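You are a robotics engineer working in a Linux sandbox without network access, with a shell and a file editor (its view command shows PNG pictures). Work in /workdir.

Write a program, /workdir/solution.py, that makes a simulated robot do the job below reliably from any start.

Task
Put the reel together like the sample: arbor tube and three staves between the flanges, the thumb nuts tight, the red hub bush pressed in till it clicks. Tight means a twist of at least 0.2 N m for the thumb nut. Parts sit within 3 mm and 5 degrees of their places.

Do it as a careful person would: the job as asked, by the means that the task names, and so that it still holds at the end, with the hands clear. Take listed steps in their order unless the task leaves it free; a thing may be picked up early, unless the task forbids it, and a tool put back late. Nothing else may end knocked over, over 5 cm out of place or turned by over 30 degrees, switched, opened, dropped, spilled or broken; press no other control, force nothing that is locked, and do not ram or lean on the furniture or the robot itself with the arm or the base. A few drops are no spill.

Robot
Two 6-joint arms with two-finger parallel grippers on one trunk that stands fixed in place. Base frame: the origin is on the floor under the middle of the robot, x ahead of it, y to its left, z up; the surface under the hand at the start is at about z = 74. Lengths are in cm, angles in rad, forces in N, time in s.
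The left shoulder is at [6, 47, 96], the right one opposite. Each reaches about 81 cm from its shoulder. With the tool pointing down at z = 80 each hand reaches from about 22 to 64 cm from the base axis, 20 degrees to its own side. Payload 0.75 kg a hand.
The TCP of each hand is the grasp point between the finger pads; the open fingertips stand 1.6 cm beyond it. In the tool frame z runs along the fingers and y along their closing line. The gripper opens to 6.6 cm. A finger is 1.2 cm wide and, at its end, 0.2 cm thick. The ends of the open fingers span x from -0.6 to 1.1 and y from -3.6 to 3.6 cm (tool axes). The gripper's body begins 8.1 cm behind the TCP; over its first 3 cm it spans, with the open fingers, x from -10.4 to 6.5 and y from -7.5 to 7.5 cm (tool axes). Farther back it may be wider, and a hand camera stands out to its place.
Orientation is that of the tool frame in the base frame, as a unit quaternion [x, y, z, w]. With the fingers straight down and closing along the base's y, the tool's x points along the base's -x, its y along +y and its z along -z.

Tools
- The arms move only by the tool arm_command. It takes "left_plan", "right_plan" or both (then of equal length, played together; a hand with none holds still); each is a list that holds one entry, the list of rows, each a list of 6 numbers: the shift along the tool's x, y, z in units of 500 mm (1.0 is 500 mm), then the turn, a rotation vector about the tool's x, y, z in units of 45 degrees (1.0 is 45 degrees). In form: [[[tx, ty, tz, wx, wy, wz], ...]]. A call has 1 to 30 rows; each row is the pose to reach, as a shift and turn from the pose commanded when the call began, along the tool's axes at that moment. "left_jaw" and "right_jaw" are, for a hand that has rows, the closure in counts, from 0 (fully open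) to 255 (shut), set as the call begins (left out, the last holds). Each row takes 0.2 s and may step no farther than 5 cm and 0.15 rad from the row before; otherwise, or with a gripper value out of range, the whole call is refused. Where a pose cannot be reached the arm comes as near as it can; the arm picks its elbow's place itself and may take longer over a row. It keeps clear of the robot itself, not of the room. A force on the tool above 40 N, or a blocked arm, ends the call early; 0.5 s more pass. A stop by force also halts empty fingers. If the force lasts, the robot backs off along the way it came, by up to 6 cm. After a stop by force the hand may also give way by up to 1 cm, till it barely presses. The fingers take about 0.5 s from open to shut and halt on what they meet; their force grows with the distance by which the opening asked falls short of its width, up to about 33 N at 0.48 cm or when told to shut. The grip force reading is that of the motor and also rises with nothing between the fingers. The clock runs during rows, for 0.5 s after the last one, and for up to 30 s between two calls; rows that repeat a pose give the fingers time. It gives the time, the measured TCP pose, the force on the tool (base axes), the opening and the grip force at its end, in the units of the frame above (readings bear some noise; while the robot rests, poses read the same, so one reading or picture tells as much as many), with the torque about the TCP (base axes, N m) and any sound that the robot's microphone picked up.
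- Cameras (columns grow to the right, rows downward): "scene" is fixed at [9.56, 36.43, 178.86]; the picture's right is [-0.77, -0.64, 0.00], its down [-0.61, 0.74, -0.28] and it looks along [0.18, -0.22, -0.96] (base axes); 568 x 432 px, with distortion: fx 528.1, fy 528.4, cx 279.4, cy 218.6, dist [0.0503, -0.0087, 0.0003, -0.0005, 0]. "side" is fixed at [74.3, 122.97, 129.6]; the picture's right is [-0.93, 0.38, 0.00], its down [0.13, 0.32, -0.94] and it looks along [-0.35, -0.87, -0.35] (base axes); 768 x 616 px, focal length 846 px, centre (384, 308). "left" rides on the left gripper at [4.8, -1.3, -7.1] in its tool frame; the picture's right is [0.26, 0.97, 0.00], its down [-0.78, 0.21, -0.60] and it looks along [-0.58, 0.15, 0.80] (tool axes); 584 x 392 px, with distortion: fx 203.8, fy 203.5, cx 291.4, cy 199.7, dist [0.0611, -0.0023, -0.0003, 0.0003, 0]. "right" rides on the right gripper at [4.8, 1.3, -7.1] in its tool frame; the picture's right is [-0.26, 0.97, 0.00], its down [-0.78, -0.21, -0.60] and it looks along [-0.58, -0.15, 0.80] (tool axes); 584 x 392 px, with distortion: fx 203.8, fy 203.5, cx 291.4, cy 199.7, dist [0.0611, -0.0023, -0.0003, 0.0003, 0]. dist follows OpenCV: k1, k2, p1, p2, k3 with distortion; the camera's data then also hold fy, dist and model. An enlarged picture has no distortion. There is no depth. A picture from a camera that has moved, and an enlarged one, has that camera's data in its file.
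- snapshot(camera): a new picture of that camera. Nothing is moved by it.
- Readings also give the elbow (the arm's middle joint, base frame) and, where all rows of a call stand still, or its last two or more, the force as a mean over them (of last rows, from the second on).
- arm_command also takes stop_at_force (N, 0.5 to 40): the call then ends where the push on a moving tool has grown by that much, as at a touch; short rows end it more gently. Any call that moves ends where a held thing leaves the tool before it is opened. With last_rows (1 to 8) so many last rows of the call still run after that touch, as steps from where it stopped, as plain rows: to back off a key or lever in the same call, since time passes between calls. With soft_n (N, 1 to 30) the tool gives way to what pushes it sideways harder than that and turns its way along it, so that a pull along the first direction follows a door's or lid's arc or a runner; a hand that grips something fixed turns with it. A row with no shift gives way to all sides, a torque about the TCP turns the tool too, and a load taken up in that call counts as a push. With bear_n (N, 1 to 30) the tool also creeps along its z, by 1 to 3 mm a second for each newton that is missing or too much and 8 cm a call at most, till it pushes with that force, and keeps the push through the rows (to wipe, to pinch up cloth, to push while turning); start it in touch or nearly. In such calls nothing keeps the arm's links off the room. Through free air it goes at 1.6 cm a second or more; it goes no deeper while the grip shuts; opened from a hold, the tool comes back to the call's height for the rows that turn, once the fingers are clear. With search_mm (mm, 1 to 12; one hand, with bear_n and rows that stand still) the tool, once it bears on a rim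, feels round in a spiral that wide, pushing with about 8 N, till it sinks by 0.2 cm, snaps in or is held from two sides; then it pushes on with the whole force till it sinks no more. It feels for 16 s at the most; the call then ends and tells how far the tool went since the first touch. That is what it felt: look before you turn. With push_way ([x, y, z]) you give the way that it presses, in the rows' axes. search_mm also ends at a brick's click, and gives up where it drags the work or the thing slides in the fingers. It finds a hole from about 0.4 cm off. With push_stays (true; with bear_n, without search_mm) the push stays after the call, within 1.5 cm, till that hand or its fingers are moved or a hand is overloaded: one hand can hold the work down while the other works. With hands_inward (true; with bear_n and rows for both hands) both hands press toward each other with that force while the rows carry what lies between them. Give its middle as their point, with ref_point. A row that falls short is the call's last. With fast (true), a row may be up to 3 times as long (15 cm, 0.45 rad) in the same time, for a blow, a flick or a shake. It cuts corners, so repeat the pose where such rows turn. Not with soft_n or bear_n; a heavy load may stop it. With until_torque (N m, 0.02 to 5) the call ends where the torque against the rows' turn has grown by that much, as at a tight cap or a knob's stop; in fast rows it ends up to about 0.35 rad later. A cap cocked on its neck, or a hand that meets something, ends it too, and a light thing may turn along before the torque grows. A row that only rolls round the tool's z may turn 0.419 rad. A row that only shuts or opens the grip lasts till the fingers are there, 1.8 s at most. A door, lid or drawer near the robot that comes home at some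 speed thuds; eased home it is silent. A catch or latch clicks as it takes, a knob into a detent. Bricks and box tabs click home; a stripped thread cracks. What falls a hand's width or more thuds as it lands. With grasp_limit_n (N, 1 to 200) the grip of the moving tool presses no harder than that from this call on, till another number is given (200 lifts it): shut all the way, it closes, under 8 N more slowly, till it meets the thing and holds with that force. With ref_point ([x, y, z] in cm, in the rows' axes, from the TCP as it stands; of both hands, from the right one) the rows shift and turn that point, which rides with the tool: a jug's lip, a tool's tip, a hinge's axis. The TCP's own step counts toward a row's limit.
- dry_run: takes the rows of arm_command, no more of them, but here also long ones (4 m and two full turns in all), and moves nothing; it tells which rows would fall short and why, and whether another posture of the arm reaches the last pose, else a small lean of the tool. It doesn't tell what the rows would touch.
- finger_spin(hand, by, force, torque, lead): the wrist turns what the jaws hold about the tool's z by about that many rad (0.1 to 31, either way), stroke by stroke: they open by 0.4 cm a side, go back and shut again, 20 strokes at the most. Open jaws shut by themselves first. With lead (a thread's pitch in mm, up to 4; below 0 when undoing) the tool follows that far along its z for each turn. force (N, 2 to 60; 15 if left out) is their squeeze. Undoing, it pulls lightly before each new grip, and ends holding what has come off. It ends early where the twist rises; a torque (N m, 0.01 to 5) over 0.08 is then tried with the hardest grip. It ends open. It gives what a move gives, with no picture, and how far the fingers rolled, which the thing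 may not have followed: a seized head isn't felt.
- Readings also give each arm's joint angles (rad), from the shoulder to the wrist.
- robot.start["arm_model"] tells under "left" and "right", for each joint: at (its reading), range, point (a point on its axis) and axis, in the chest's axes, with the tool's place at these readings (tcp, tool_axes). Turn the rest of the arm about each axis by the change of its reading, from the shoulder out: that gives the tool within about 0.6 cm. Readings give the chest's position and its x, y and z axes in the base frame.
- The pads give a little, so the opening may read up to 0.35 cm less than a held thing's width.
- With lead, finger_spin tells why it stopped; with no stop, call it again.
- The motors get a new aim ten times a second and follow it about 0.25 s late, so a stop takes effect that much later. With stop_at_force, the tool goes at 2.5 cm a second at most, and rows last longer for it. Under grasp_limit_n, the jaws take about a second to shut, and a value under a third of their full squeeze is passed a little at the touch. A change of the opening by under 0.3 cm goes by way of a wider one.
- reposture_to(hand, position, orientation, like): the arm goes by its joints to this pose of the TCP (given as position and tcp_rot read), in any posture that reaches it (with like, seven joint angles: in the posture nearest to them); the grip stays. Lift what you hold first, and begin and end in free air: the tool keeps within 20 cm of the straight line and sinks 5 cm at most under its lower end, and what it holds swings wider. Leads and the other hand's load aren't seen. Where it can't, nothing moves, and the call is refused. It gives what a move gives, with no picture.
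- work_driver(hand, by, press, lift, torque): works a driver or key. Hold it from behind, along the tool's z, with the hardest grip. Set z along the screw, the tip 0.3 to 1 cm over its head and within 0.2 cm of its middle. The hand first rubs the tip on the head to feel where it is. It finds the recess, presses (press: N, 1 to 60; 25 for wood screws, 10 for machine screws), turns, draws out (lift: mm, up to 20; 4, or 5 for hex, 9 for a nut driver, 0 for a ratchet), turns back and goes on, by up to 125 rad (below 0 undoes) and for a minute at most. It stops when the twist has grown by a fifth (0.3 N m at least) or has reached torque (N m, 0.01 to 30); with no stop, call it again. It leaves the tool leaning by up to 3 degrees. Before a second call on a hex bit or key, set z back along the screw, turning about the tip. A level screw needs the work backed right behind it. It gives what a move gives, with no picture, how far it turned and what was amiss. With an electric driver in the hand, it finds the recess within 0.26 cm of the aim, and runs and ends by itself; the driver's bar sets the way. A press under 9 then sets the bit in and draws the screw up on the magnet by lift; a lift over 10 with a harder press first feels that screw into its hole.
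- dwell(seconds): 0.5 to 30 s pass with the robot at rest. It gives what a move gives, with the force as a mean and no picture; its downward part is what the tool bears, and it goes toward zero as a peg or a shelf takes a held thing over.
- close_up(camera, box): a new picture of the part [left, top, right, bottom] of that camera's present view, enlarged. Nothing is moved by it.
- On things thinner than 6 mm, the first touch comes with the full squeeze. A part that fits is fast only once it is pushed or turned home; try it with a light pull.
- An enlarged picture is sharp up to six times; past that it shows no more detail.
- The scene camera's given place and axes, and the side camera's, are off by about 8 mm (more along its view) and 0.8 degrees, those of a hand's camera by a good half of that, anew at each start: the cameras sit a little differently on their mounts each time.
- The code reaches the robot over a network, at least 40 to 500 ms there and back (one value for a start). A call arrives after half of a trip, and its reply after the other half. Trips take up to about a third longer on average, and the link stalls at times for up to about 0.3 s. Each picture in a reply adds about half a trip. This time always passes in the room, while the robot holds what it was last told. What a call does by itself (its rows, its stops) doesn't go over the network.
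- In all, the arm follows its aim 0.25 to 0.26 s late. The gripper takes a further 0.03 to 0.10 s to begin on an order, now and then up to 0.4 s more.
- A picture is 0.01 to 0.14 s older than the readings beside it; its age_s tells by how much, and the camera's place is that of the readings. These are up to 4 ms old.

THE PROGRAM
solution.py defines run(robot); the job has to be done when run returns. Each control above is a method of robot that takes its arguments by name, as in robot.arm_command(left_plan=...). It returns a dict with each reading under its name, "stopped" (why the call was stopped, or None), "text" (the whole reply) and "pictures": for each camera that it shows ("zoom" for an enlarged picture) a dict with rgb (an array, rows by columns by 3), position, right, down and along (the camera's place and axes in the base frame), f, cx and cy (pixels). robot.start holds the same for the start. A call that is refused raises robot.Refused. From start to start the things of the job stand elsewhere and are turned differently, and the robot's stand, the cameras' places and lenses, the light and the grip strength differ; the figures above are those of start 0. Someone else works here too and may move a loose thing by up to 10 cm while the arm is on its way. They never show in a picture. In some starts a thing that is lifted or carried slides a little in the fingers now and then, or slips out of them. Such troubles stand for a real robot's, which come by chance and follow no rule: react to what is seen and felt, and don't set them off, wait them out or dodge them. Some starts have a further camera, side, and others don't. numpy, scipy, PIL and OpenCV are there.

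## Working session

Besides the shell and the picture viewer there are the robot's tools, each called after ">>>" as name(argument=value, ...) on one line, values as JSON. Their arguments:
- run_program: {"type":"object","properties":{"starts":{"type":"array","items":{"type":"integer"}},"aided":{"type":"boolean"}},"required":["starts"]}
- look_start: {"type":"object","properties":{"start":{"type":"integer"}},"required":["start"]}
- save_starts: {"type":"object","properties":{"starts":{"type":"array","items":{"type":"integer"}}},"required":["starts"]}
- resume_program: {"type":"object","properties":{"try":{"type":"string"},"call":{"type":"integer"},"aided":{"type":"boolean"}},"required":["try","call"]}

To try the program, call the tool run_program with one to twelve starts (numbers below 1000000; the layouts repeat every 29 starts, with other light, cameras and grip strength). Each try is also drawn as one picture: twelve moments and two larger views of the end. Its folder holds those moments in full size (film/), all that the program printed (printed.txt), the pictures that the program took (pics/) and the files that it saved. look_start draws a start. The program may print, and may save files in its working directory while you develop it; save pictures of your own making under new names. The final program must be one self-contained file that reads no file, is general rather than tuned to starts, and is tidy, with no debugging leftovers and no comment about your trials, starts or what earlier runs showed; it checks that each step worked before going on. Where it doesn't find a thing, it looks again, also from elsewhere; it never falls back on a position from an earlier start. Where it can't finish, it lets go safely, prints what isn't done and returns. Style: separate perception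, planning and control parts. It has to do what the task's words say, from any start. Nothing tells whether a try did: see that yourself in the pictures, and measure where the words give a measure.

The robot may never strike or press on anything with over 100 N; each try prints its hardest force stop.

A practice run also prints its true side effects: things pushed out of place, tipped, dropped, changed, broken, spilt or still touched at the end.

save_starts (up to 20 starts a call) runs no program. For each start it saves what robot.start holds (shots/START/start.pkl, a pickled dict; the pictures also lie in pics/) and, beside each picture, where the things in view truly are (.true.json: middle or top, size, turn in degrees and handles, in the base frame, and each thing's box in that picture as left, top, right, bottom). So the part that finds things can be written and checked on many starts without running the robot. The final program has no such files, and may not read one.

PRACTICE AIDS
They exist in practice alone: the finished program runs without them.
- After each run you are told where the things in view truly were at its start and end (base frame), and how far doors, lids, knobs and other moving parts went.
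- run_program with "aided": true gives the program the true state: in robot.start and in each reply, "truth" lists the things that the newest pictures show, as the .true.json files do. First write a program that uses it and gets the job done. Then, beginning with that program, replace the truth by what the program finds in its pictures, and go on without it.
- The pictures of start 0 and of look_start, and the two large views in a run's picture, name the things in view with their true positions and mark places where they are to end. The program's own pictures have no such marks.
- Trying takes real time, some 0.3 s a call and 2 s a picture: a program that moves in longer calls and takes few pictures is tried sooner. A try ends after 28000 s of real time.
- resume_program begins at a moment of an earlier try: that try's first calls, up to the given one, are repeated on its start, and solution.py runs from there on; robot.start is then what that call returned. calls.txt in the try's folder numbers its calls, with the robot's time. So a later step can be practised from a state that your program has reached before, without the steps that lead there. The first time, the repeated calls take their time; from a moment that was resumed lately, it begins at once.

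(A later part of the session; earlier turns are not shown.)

```bash
cd /workdir; ./L runs/028_start8 | awk '/seen thumb/{c++} c==2' | cut -c1-130 | head -48; ./L runs/028_start10 | grep -E "TWISTS|CHECK" | tail -22
```

```text
[356] seen thumb nut [-0.1 -0.02 -0.62] [-0.058 0.045 0. ]
[358] v89 grip 0.79 [-0.007 -0.002 0.033 -0.002 0.009 -0. ]
[358] v90 reel 0.92 [-0.008 -0.01 -0.001 0. 0.001 -0. ] [0.0, 0.97, 0.64, 0.0, 0.0, 0.0, 0.0]
[360] over [ 0. 0.03 -0.37]
[361] down [0.07 0.07 0.73] [-0.3, 0.5, -2.7]
[362] v91 grip 0.75 [ 0. 0.005 -0.035 -0. -0.021 0. ]
[362] v92 reel 0.92 [-0.048 -0.045 0.032 0.001 0.002 -0.007] [1.0, 0.95, 0.8, 0.0, 0.0, 0.0, 0.0]
[1] CHECKPOINT 9 False
[101] CHECKPOINT 8 False
[122] CHECKPOINT 7 False
[146] CHECKPOINT 6 False
[185] CHECKPOINT 5 False
[213] CHECKPOINT 4 False
[288] CHECKPOINT 4 False
[344] CHECKPOINT 4 False
[444] CHECKPOINT 4 False
[464] TWISTS [0.1, 0.1, 0.11, 0.12, 0.09, 0.09, 0.07, 0.06, 0.1] 2.44
[526] CHECKPOINT 4 False
[549] TWISTS [0.11, 0.08, 0.1, 0.05, 0.12, 0.1, 0.14, 0.07, 0.05] 2.43
[613] CHECKPOINT 4 False
[634] TWISTS [0.1, 0.09, 0.1, 0.11, 0.08, 0.09, 0.09, 0.07, 0.08] 2.44
[693] CHECKPOINT 4 False
[712] TWISTS [0.1, 0.05, 0.12, 0.11, 0.1, 0.07, 0.06, 0.09, 0.06] 2.48
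[776] CHECKPOINT 4 False
[797] TWISTS [0.08, 0.04, 0.04, 0.08, 0.09, 0.09, 0.07, 0.04, 0.04] 2.34
```

```bash
cd /workdir; ./L runs/028_start8 | sed -n '/^\[362\] seen/,/^\[43[0-9]\] CHECK/p' | sed 's/\] \[.* \([0-9.]*\)\]$/] \1/' | cut -c1-110 | head -48;  ./L runs/028_start10 | sed -n '/^\[22[0-9]\] seen/,/^\[288\] CHECK/p' | sed 's/\] \[.* \([0-9.]*\)\]$/] \1/' | cut -c1-110 | head -48; ./V runs/028_start8 93 95 97 99
```

```text
[362] seen thumb nut [-0.05 -0.04 -0.7 ] 0.008
[364] stroke 0.05 2.42 [-2.6, -0.8, -0.1]
[366] v93 reel 0.84 [-0.06 -0.088 -0.032 -0. 0.002 -0.014] 0.7
[366] centre [-0.19 -0.13 -0.19]
[369] stroke 0.1 2.44 [0.2, -1.1, 0.4]
[371] v94 reel 0.82 [-0.053 0.094 0.009 0.001 0.001 -0.033] 0.67
[371] centre [-0.17 0.23 -0.05]
[374] stroke 0.09 2.49 [0.2, 0.5, 1.5]
[376] v95 reel 0.83 [-0.172 -0.072 0.005 0.001 0.002 -0.016] 0.65
[376] centre [-0.11 0.08 -0.02]
[378] stroke 0.11 2.5 [-0.5, -0.8, 0.6]
[380] v96 reel 0.85 [-0.028 -0.058 -0.019 0.001 0.003 0.011] 0.74
[380] centre [-0.14 -0.1 0. ]
[386] stroke 0.05 2.42 [-1.3, -2.1, -1.1]
[388] v97 reel 0.86 [ 0.008 -0.084 0.029 -0. 0.003 -0.043] 0.83
[388] centre [-0.11 0.11 0.06]
[390] stroke 0.08 2.47 [0.9, 0.0, 0.8]
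[392] v98 reel 0.87 [ 0.031 -0.17 -0.022 -0.001 0.004 0.012] 0.9
[392] centre [-0.1 -0.15 0.08]
[395] stroke 0.03 2.49 [-0.6, -1.5, -0.9]
[397] v99 reel 0.86 [-0.113 -0.059 -0.01 -0.001 0.004 -0.015] 0.84
[397] centre [-0.14 0.04 -0. ]
[399] STOP arm_command stopped in row 14 (right hand): the torque grew by the amount asked; the commanded pose
[400] sync right True [-0.01 -0. -0. 0. 0. 0. ]
[404] v100 reel 0.89 [ 0.167 -0.035 0.023 0. -0. -0.008] 0.98
[404] v101 seat thumb nut 0.99 [-0.033 0.013 0.014 0.001 -0.003 0. ]
[405] CHECKPOINT 4 False
[407] v102 refresh thumb nut 0.75 [-0.36 0.06 0.18 0. -0. 0. ]
[410] v103 refresh thumb nut 0.89 [-0.06 0.01 -0. 0. -0. 0. ]
[416] grasp miss [-0.01 -0.02 -0.02]
[417] width 2.45 2.55 33.8
[420] v104 grip 0.84 [-0.055 -0.001 -0.01 -0. 0.002 -0. ]
[420] v105 reel 0.88 [ 0.052 -0.018 -0.068 0.002 0.004 0.007] 0.0
[423] v106 grip 0.86 [-0.014 -0.003 0.009 0. -0.01 0. ]
[423] v107 reel 0.90 [-0.01 -0.009 0.018 0.002 0.005 -0.002] 0.0
[424] over [ 0.03 -0.04 -0.46]
[425] down [0.19 0.14 0.72] [-3.1, -4.0, -5.5]
[426] v108 grip 0.82 [-0.02 -0.008 0.038 0.001 -0.011 0. ]
[426] v109 reel 0.90 [-0.107 -0.161 0.025 0.003 0.006 -0.013] 0.0
[426] seen thumb nut [-0.06 0.03 -0.79] 0.014
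[428] stroke 0.05 2.45 [0.9, 0.0, -0.2]
[430] v110 reel 0.81 [-0.104 -0.06 0.011 -0.002 -0.001 -0. ] 0.86
[430] centre [-0.07 0.07 -0.23]
[435] stroke 0.07 2.48 [-1.5, -0.5, -0.1]
[437] v111 reel 0.85 [-0.01 0.091 -0.015 -0.001 -0. -0.008] 0.86
[437] centre [-0.07 0.16 -0.05]
[440] stroke 0.1 2.48 [-0.4, 0.3, -0.2]
[442] v112 reel 0.84 [-0.094 -0.15 0.011 -0.003 0.001 -0.015] 0.81
```

View /workdir/view/a.png

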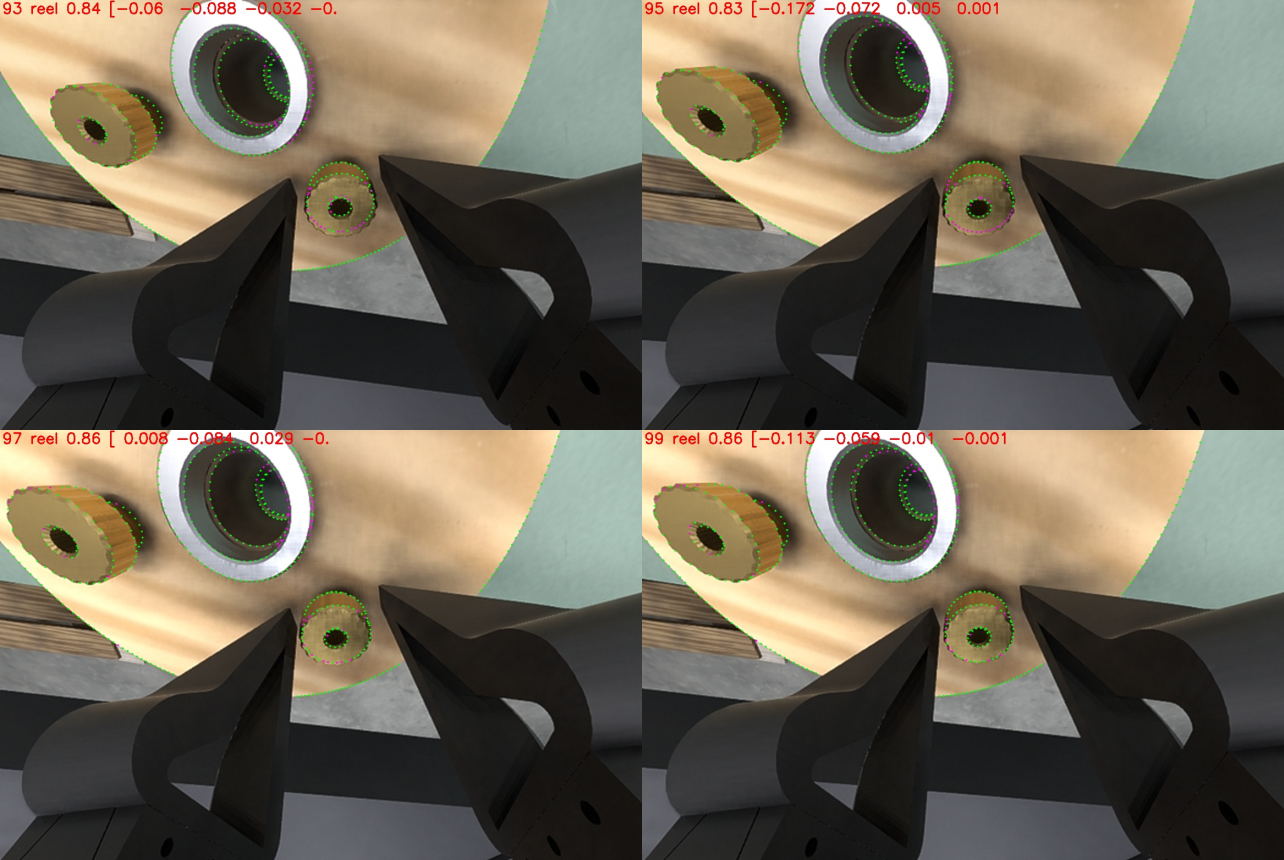

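```bash
cd /workdir; ./L runs/028_start10 | sed -n '/^\[213\] CHECK/,/^\[240\]/p' | cut -c1-150 | head -24; grep -E "^\[2[12][0-9]\].*reel" runs/028_start10/log.txt | sed 's/.*sd//' | cut -c1-50
```

```text
[213] CHECKPOINT 4 False
[216] v56 refresh thumb nut 0.81 [-0.1 -0.36 0.3 0. -0. 0. ]
[219] v57 refresh thumb nut 0.86 [-0.02 -0.04 0.08 0. 0. -0. ]
[219] grasp miss [-0.03 0. 0.07]
[220] width 2.48 2.55 22.4
[223] v58 grip 0.79 [-0.044 0.014 0.027 0. -0.003 0. ]
[223] v59 reel 0.87 [ 0.066 -0.205 0.095 -0.001 0.002 -0.008] [0.62, 0.98, 0.0, 0.0, 0.0, 0.0]
[225] v60 grip 0.80 [-0.015 -0.005 0.021 -0. -0.004 0. ]
[225] v61 reel 0.87 [-0.011 -0.036 0.002 -0. 0.002 0. ] [0.74, 0.95, 0.0, 0.0, 0.0, 0.0]
[228] over [ 0.03 -0.01 -0.21]
[229] down [-0.08 -0.1 0.68] [0.4, 1.2, -1.6]
[230] v62 grip 0.76 [ 0.071 0.001 -0.07 -0.002 0.11 0. ]
[230] v63 reel 0.89 [ 0.015 0.013 -0.023 -0.001 0.002 0.001] [0.83, 0.96, 0.0, 0.0, 0.0, 0.0]
[230] seen thumb nut [-0.09 -0.09 -0.6 ] [-0.083 0.064 0. ]
[232] v64 grip 0.78 [-0.002 0.001 -0.006 -0.001 -0.006 -0. ]
[232] v65 reel 0.89 [-0.029 0.012 0.004 -0. 0.001 -0.003] [0.89, 0.95, 0.0, 0.0, 0.0, 0.0]
[238] over [-0.02 -0.05 -0.4 ]
[239] down [-0.15 -0.12 0.35] [-1.0, -0.9, -0.6]
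[240] v66 grip 0.78 [ 0.076 -0.012 -0.06 -0.001 0.205 -0. ]
 [0.029 0.035 0.021 0.003 0.003 0.004] [0.8, 0.96,
 [0.046 0.043 0.026 0.003 0.003 0.008] [0.62, 0.98
 [0.045 0.042 0.025 0.003 0.003 0.009] [0.74, 0.95
```

```bash
cd /workdir; ./L runs/028_start10 | sed -n '/^\[240\]/,/stroke/p' | cut -c1-150 | head -24; ./V runs/028_start10 61 63 65 67 69 71
```

```text
[240] v66 grip 0.78 [ 0.076 -0.012 -0.06 -0.001 0.205 -0. ]
[240] v67 reel 0.89 [-0.015 -0.004 -0. -0.001 0.001 0.006] [0.89, 0.95, 0.0, 0.0, 0.0, 0.0]
[240] seen thumb nut [-0.06 -0.1 -0.31] [-0.157 0.115 -0.007]
[242] v68 grip 0.74 [ 0.02 0.003 -0.031 -0. 0.004 -0. ]
[242] v69 reel 0.86 [-0.012 0.001 0.015 -0. 0.002 -0.003] [0.73, 0.94, 0.0, 0.0, 0.0, 0.0]
[247] over [ 0.01 -0.04 -0.39]
[248] down [-0.04 -0.06 0.77] [0.2, 0.2, 1.6]
[249] v70 grip 0.83 [ 0.009 0.004 -0.016 -0. -0.005 0. ]
[249] v71 reel 0.89 [ 0.087 0.023 -0.006 0.001 0.002 -0.007] [0.81, 0.97, 0.0, 0.0, 0.0, 0.0]
[249] seen thumb nut [-0.09 -0.11 -0.75] [ 0.003 -0.004 0.008]
[251] stroke 0.07 2.36 [0.6, -1.7, -2.4]
```

View /workdir/view/a.png

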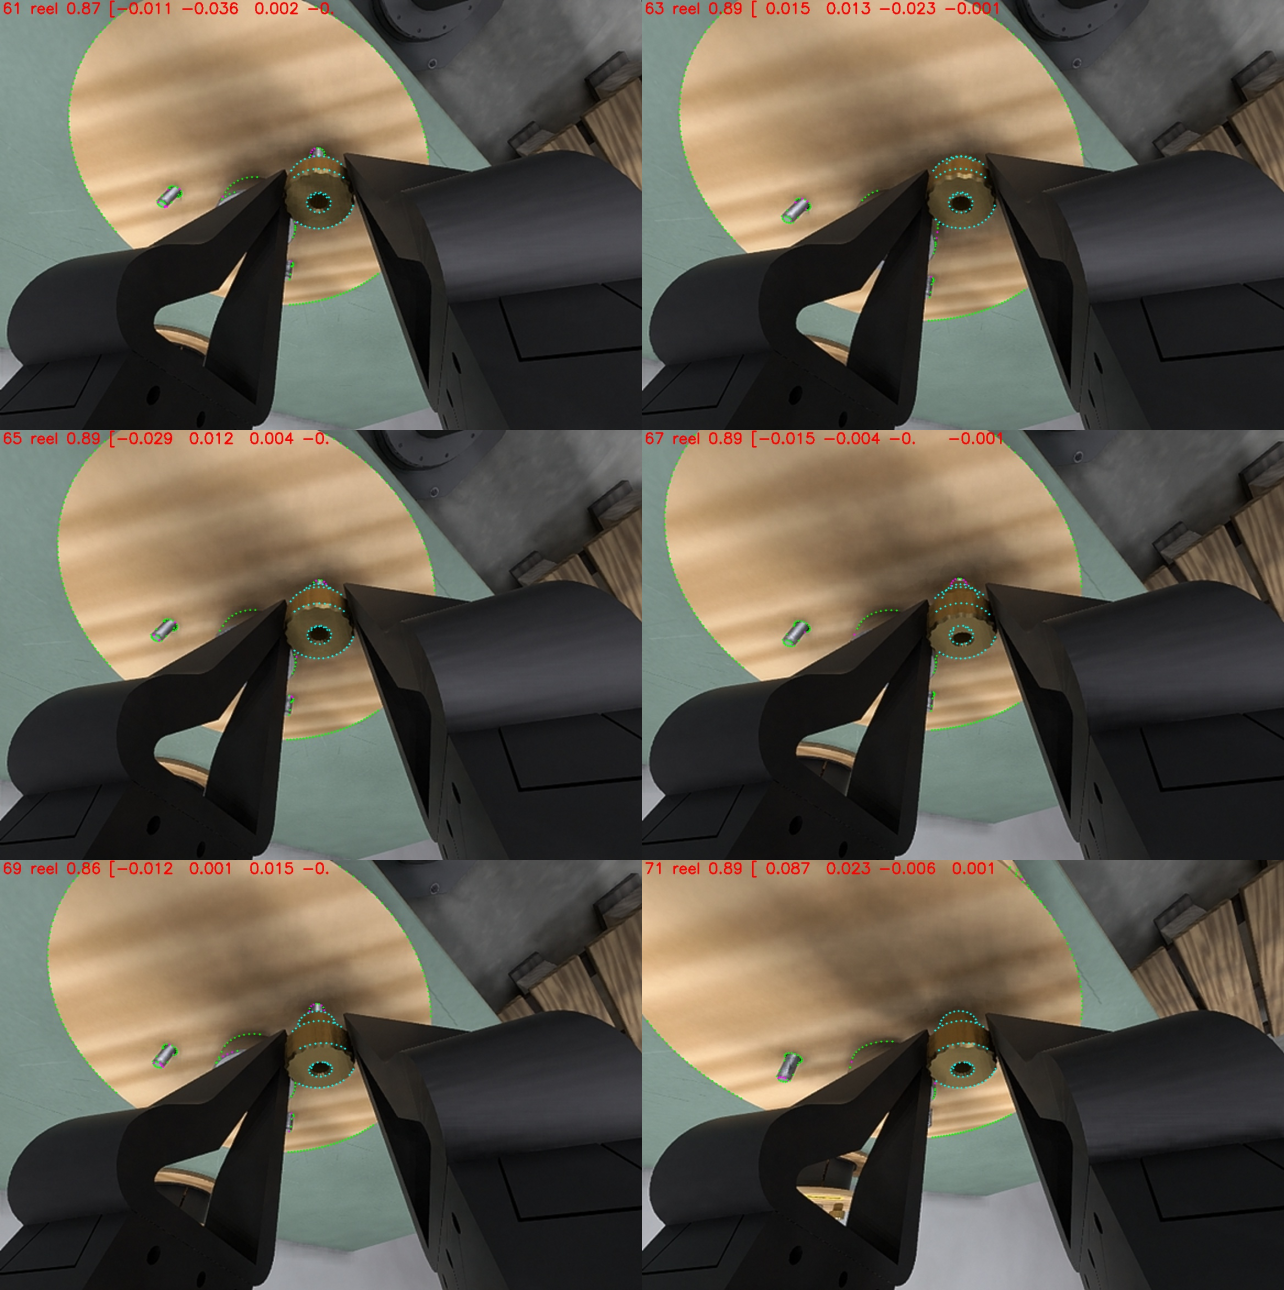

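```bash
cd /workdir; ./L runs/028_start10 | sed -n '/^\[251\]/,/^\[345\]/p' | sed 's/\] \[.* \([0-9.]*\)\]$/] \1/' | grep -v "stroke" | cut -c1-120 | head -60;  grep -h "seen thumb" runs/02[78]*/log.txt | sed 's/  */ /g; s/.*nut//' | head -70 | paste - - 
```

```text
[253] v72 reel 0.84 [-0.232 -0.04 -0.02 0.003 0.005 0.021] 0.71
[253] centre [-0.33 -0.31 -0.09]
[258] v73 reel 0.85 [ 0.045 0.038 0.018 0.001 0.004 -0.005] 0.59
[258] centre [-0.05 0.16 -0.17]
[263] v74 reel 0.89 [-0.097 -0.127 -0.008 0. 0.004 0.002] 0.74
[263] centre [-0.08 -0.06 -0.01]
[267] v75 reel 0.88 [-0.1 0.004 0.02 0.001 0.006 0.014] 0.79
[267] centre [-0. -0.19 0.02]
[272] v76 reel 0.91 [-0.075 -0.06 -0.018 0.002 0.005 -0.011] 0.85
[272] centre [-0.01 0.03 -0.08]
[276] v77 reel 0.92 [-0.031 0.012 0.013 0.003 0.005 0.01 ] 0.92
[276] centre [-0.05 0.01 -0.07]
[280] v78 reel 0.93 [-0.021 -0.098 0.002 0.002 0.006 -0.008] 0.94
[280] centre [-0.01 0.05 -0.06]
[282] STOP arm_command stopped in row 12 (right hand): the torque grew by the amount asked; the commanded pose is now th
[283] sync right True [ 0. -0. -0. -0. -0. 0.]
[287] v79 reel 0.88 [ 0.164 0.095 0.004 -0.001 0.001 -0.002] 0.87
[287] v80 seat thumb nut 0.86 [-0.042 -0.057 0.028 0.002 -0.004 0. ]
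[288] CHECKPOINT 4 False
[290] v81 refresh thumb nut 0.85 [ 0.25 -0.47 0.3 0. -0. 0. ]
[293] v82 refresh thumb nut 0.88 [-0.05 -0.01 0.08 0. -0. 0. ]
[294] grasp miss [-0.06 0. -0.08]
[295] width 2.52 2.55 21.7
[298] v83 grip 0.83 [-0.139 0.009 0.011 0.002 -0.013 -0. ]
[298] v84 reel 0.88 [ 0.083 0.009 0.007 0.002 -0. 0.003] 0.87
[301] v85 grip 0.79 [-0.018 -0.002 0.029 0. -0. 0. ]
[301] v86 reel 0.85 [ 0.007 -0.034 0.01 0.002 0. 0. ] 0.86
[302] over [ 0.04 -0.02 -0.35]
[303] down [-0. -0.01 0.78] [-0.2, 0.8, -0.5]
[304] v87 grip 0.77 [ 0.019 0.001 -0.02 0.001 -0.002 0. ]
[304] v88 reel 0.92 [0. 0.016 0.026 0.002 0. 0.009] 0.96
[304] seen thumb nut [-0.09 -0.06 -0.75] [-0.001 -0.005 -0.009]
[308] v89 reel 0.82 [-0.077 -0.099 -0.056 -0.001 0.003 -0.017] 0.67
[308] centre [-0.22 -0.07 -0.42]
[314] v90 reel 0.79 [-0.049 -0.055 0.01 -0. 0.003 -0.01 ] 0.62
[314] centre [-0.12 0.06 -0.11]
[318] v91 reel 0.84 [-0.126 -0.052 -0.002 -0.001 0.003 -0.014] 0.74
[318] centre [-0.2 -0.18 -0.07]
[323] v92 reel 0.83 [-0.125 -0.047 0.013 -0. 0.003 -0.014] 0.79
[323] centre [-0.08 0.01 0.02]
[327] v93 reel 0.84 [-0.075 -0.01 -0.014 -0. 0.004 -0.005] 0.78
[327] centre [-0.12 -0.13 0.04]
[332] v94 reel 0.86 [-0.155 -0.029 0.005 0.001 0.004 -0.007] 0.9
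[332] centre [-0.08 -0.01 0.07]
[336] v95 reel 0.88 [ 0.007 -0.066 -0.006 0.001 0.005 -0.004] 0.95
[336] centre [-0.06 -0.07 0.08]
[338] STOP arm_command stopped in row 13 (right hand): the torque grew by the amount asked; the commanded pose is now th
[339] sync right True [-0. -0. -0. -0. -0. 0.]
[343] v96 reel 0.86 [ 0.155 0.13 0.011 0.001 0. -0.011] 0.91
[343] v97 seat thumb nut 0.90 [-0.049 0.018 0.069 0. -0.003 0. ]
[344] CHECKPOINT 4 False
[346] v98 refresh thumb nut 0.81 [ 0.2 -0.34 0.29 -0. -0. 0. ]
[349] v99 refresh thumb nut 0.89 [-0.01 0. 0.08 0. -0. -0. ]
[350] grasp miss [ 0.05 -0.06 -0.04]
[351] width 2.5 2.55 21.5
[354] v100 grip 0.83 [-0.036 0.004 0.014 0. 0.002 0. ]
[354] v101 reel 0.82 [-0.119 0.129 -0.025 0. 0.001 0.001] 0.84
[357] v102 grip 0.83 [-0.011 -0.003 -0.003 0.001 -0.011 -0. ]
[357] v103 reel 0.86 [-0.008 -0.029 0.008 0.001 0.002 0.005] 0.93
[362] over [ 0. -0.05 -0.42]
 [ 0.03 0.1 -0.76] [ 0.002 -0.005 0. ]	 [-0.04 0.06 -0.77] [ 0.001 -0.004 0.001]
 [-0.13 0.06 -0.61] [-0.065 0.045 -0.007]	 [-0.12 0.07 -0.7 ] [ 0.01 -0.006 -0.005]
 [ 0.13 0.15 -0.03] [-0.111 0.093 0.005]	 [0.12 0.2 0.01] [-0.066 0.051 -0.008]
 [-0.01 -0.07 -0.75] [ 0.004 -0.007 0.015]	 [-0.04 0.02 -0.73] [ 0.002 -0. -0.005]
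 [ 0.04 0.02 -0.06] [ 0.003 -0.004 -0.006]	 [-0.05 -0.08 -0.76] [ 0.002 -0.005 -0. ]
 [-0.09 -0.09 -0.6 ] [-0.083 0.064 0. ]	 [-0.06 -0.1 -0.31] [-0.157 0.115 -0.007]
 [-0.09 -0.11 -0.75] [ 0.003 -0.004 0.008]	 [-0.09 -0.06 -0.75] [-0.001 -0.005 -0.009]
 [-0.6 0.53 -0.77] [ 0.003 -0.002 0.154]	 [-0.57 0.58 -0.77] [-0.001 0.003 0.167]
 [-0.4 0.47 -0.72] [-0.002 0.001 0.124]	 [-0.09 -0.07 -0.86] [-0.003 0.001 0.003]
 [-0. 0.01 -0.76] [ 0.005 -0.004 0.002]	 [-0.03 -0. -0.71] [ 0.007 -0.005 0.007]
 [-0.02 0.02 -0.76] [ 0. -0.002 0.002]	 [-0.05 0.04 -0.15] [-0.192 0.13 -0.003]
 [-0.06 0.03 -0.38] [-0.239 0.154 0.007]	 [-0.03 0.03 -0.81] [ 0.001 -0.002 0.006]
 [ 0.09 0.19 -0.04] [-0.118 0.1 0.003]	 [-0.07 -0.02 -0.67] [-0.079 0.067 0.003]
 [ 0.18 0.3 -0.04] [-0.073 0.065 -0.003]	 [ 0.1 0.18 -0.06] [-0.095 0.081 -0.001]
 [-0.03 -0.03 -0.81] [-0.003 0.003 0. ]	 [ 0.17 0.14 -0.06] [-0.138 0.132 -0.013]
 [-0.01 0.21 -0.07] [-0.106 0.096 0.014]	 [-0.1 -0.03 -0.7 ] [-0.082 0.073 0.007]
 [-0.03 -0.02 -0.68] [-0.077 0.067 -0.007]	 [ 0. 0.01 -0.83] [-0.003 0.001 0.002]
 [-0.02 0.05 -0.73] [-0.004 0.006 -0.013]	 [-0.06 -0. -0.48] [-0. -0. -0.001]
 [-0.06 0.01 -0.68] [-0.001 0.007 0.008]	 [-0.1 0.08 -0.71] [ 0.011 -0.006 -0.004]
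 [-0. 0.24 1.01] [ 0.035 -0.02 0. ]	 [-0.12 0.09 1.1 ] [ 0.022 -0.014 0.004]
 [0.03 0.34 1.1 ] [ 0.034 -0.021 -0. ]	 [0.15 0.11 1.02] [ 0.027 -0.022 0.004]
 [0.07 0.02 1.12] [ 0.006 -0.007 -0.001]	 [0.05 0.08 1.13] [ 0.015 -0.016 0.001]
 [-0.04 0.19 1.01] [ 0.035 -0.021 0.002]	 [0.12 0.32 0.99] [ 0.038 -0.023 0. ]
 [0.11 0.2 1.13] [ 0.012 -0.011 0. ]	 [ 0.13 -0.23 -0.74] [ 0.008 -0.011 0.038]
 [0.03 0.2 1.03] [ 0.029 -0.018 0.001]	 [-0.1 -0.1 -0.62] [-0.086 0.051 0.01 ]
 [-0.04 -0.06 -0.69] [-0.085 0.062 0.004]	 [ 0.04 0.04 -0.16] [-0.097 0.062 0.001]
 [-0.05 0.01 -0.43] [-0.13 0.085 -0.012]	 [-0. 0.01 -0.84] [-0.006 0.003 -0.005]
 [ 0.12 0.11 -0.06] [-0.125 0.117 -0.002]	 [-0.09 0.05 -0.26] [-0.123 0.12 0.007]
 [-0.11 -0.02 -0.71] [-0.082 0.082 0.006]	 [-0.07 -0. -0.82] [-0.002 0.006 0.003]
 [0.19 0.2 0.01] [-0.131 0.065 -0. ]	 [ 0.2 0.2 -0.01] [-0.14 0.071 0.001]
 [-0.16 0.05 -0.68] [-0.101 0.047 -0.019]	 [-0.15 0.07 -0.76] [ 0.002 -0.003 -0.005]
 [ 0.01 -0.03 -0.7 ] [ 0.004 -0.004 0.029]	 [-0.04 0.09 -0.77] [ 0.009 -0.011 0.008]
 [-0.02 -0.02 -0.45] [ 0.013 -0.009 -0.002]	 [-0.06 -0.02 -0.69] [-0.079 0.062 0. ]
 [-0.03 0.04 -0.81] [ 0.004 -0.005 -0.013]	 [-0.01 0.06 -0.72] [ 0.008 -0.004 0.005]
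 [ 0.14 -0.82 -0.77] [ 0.005 0.001 -0.162]	 [ 0.73 -1.35 -0.81] [-0.01 0.005 -0.294]
```

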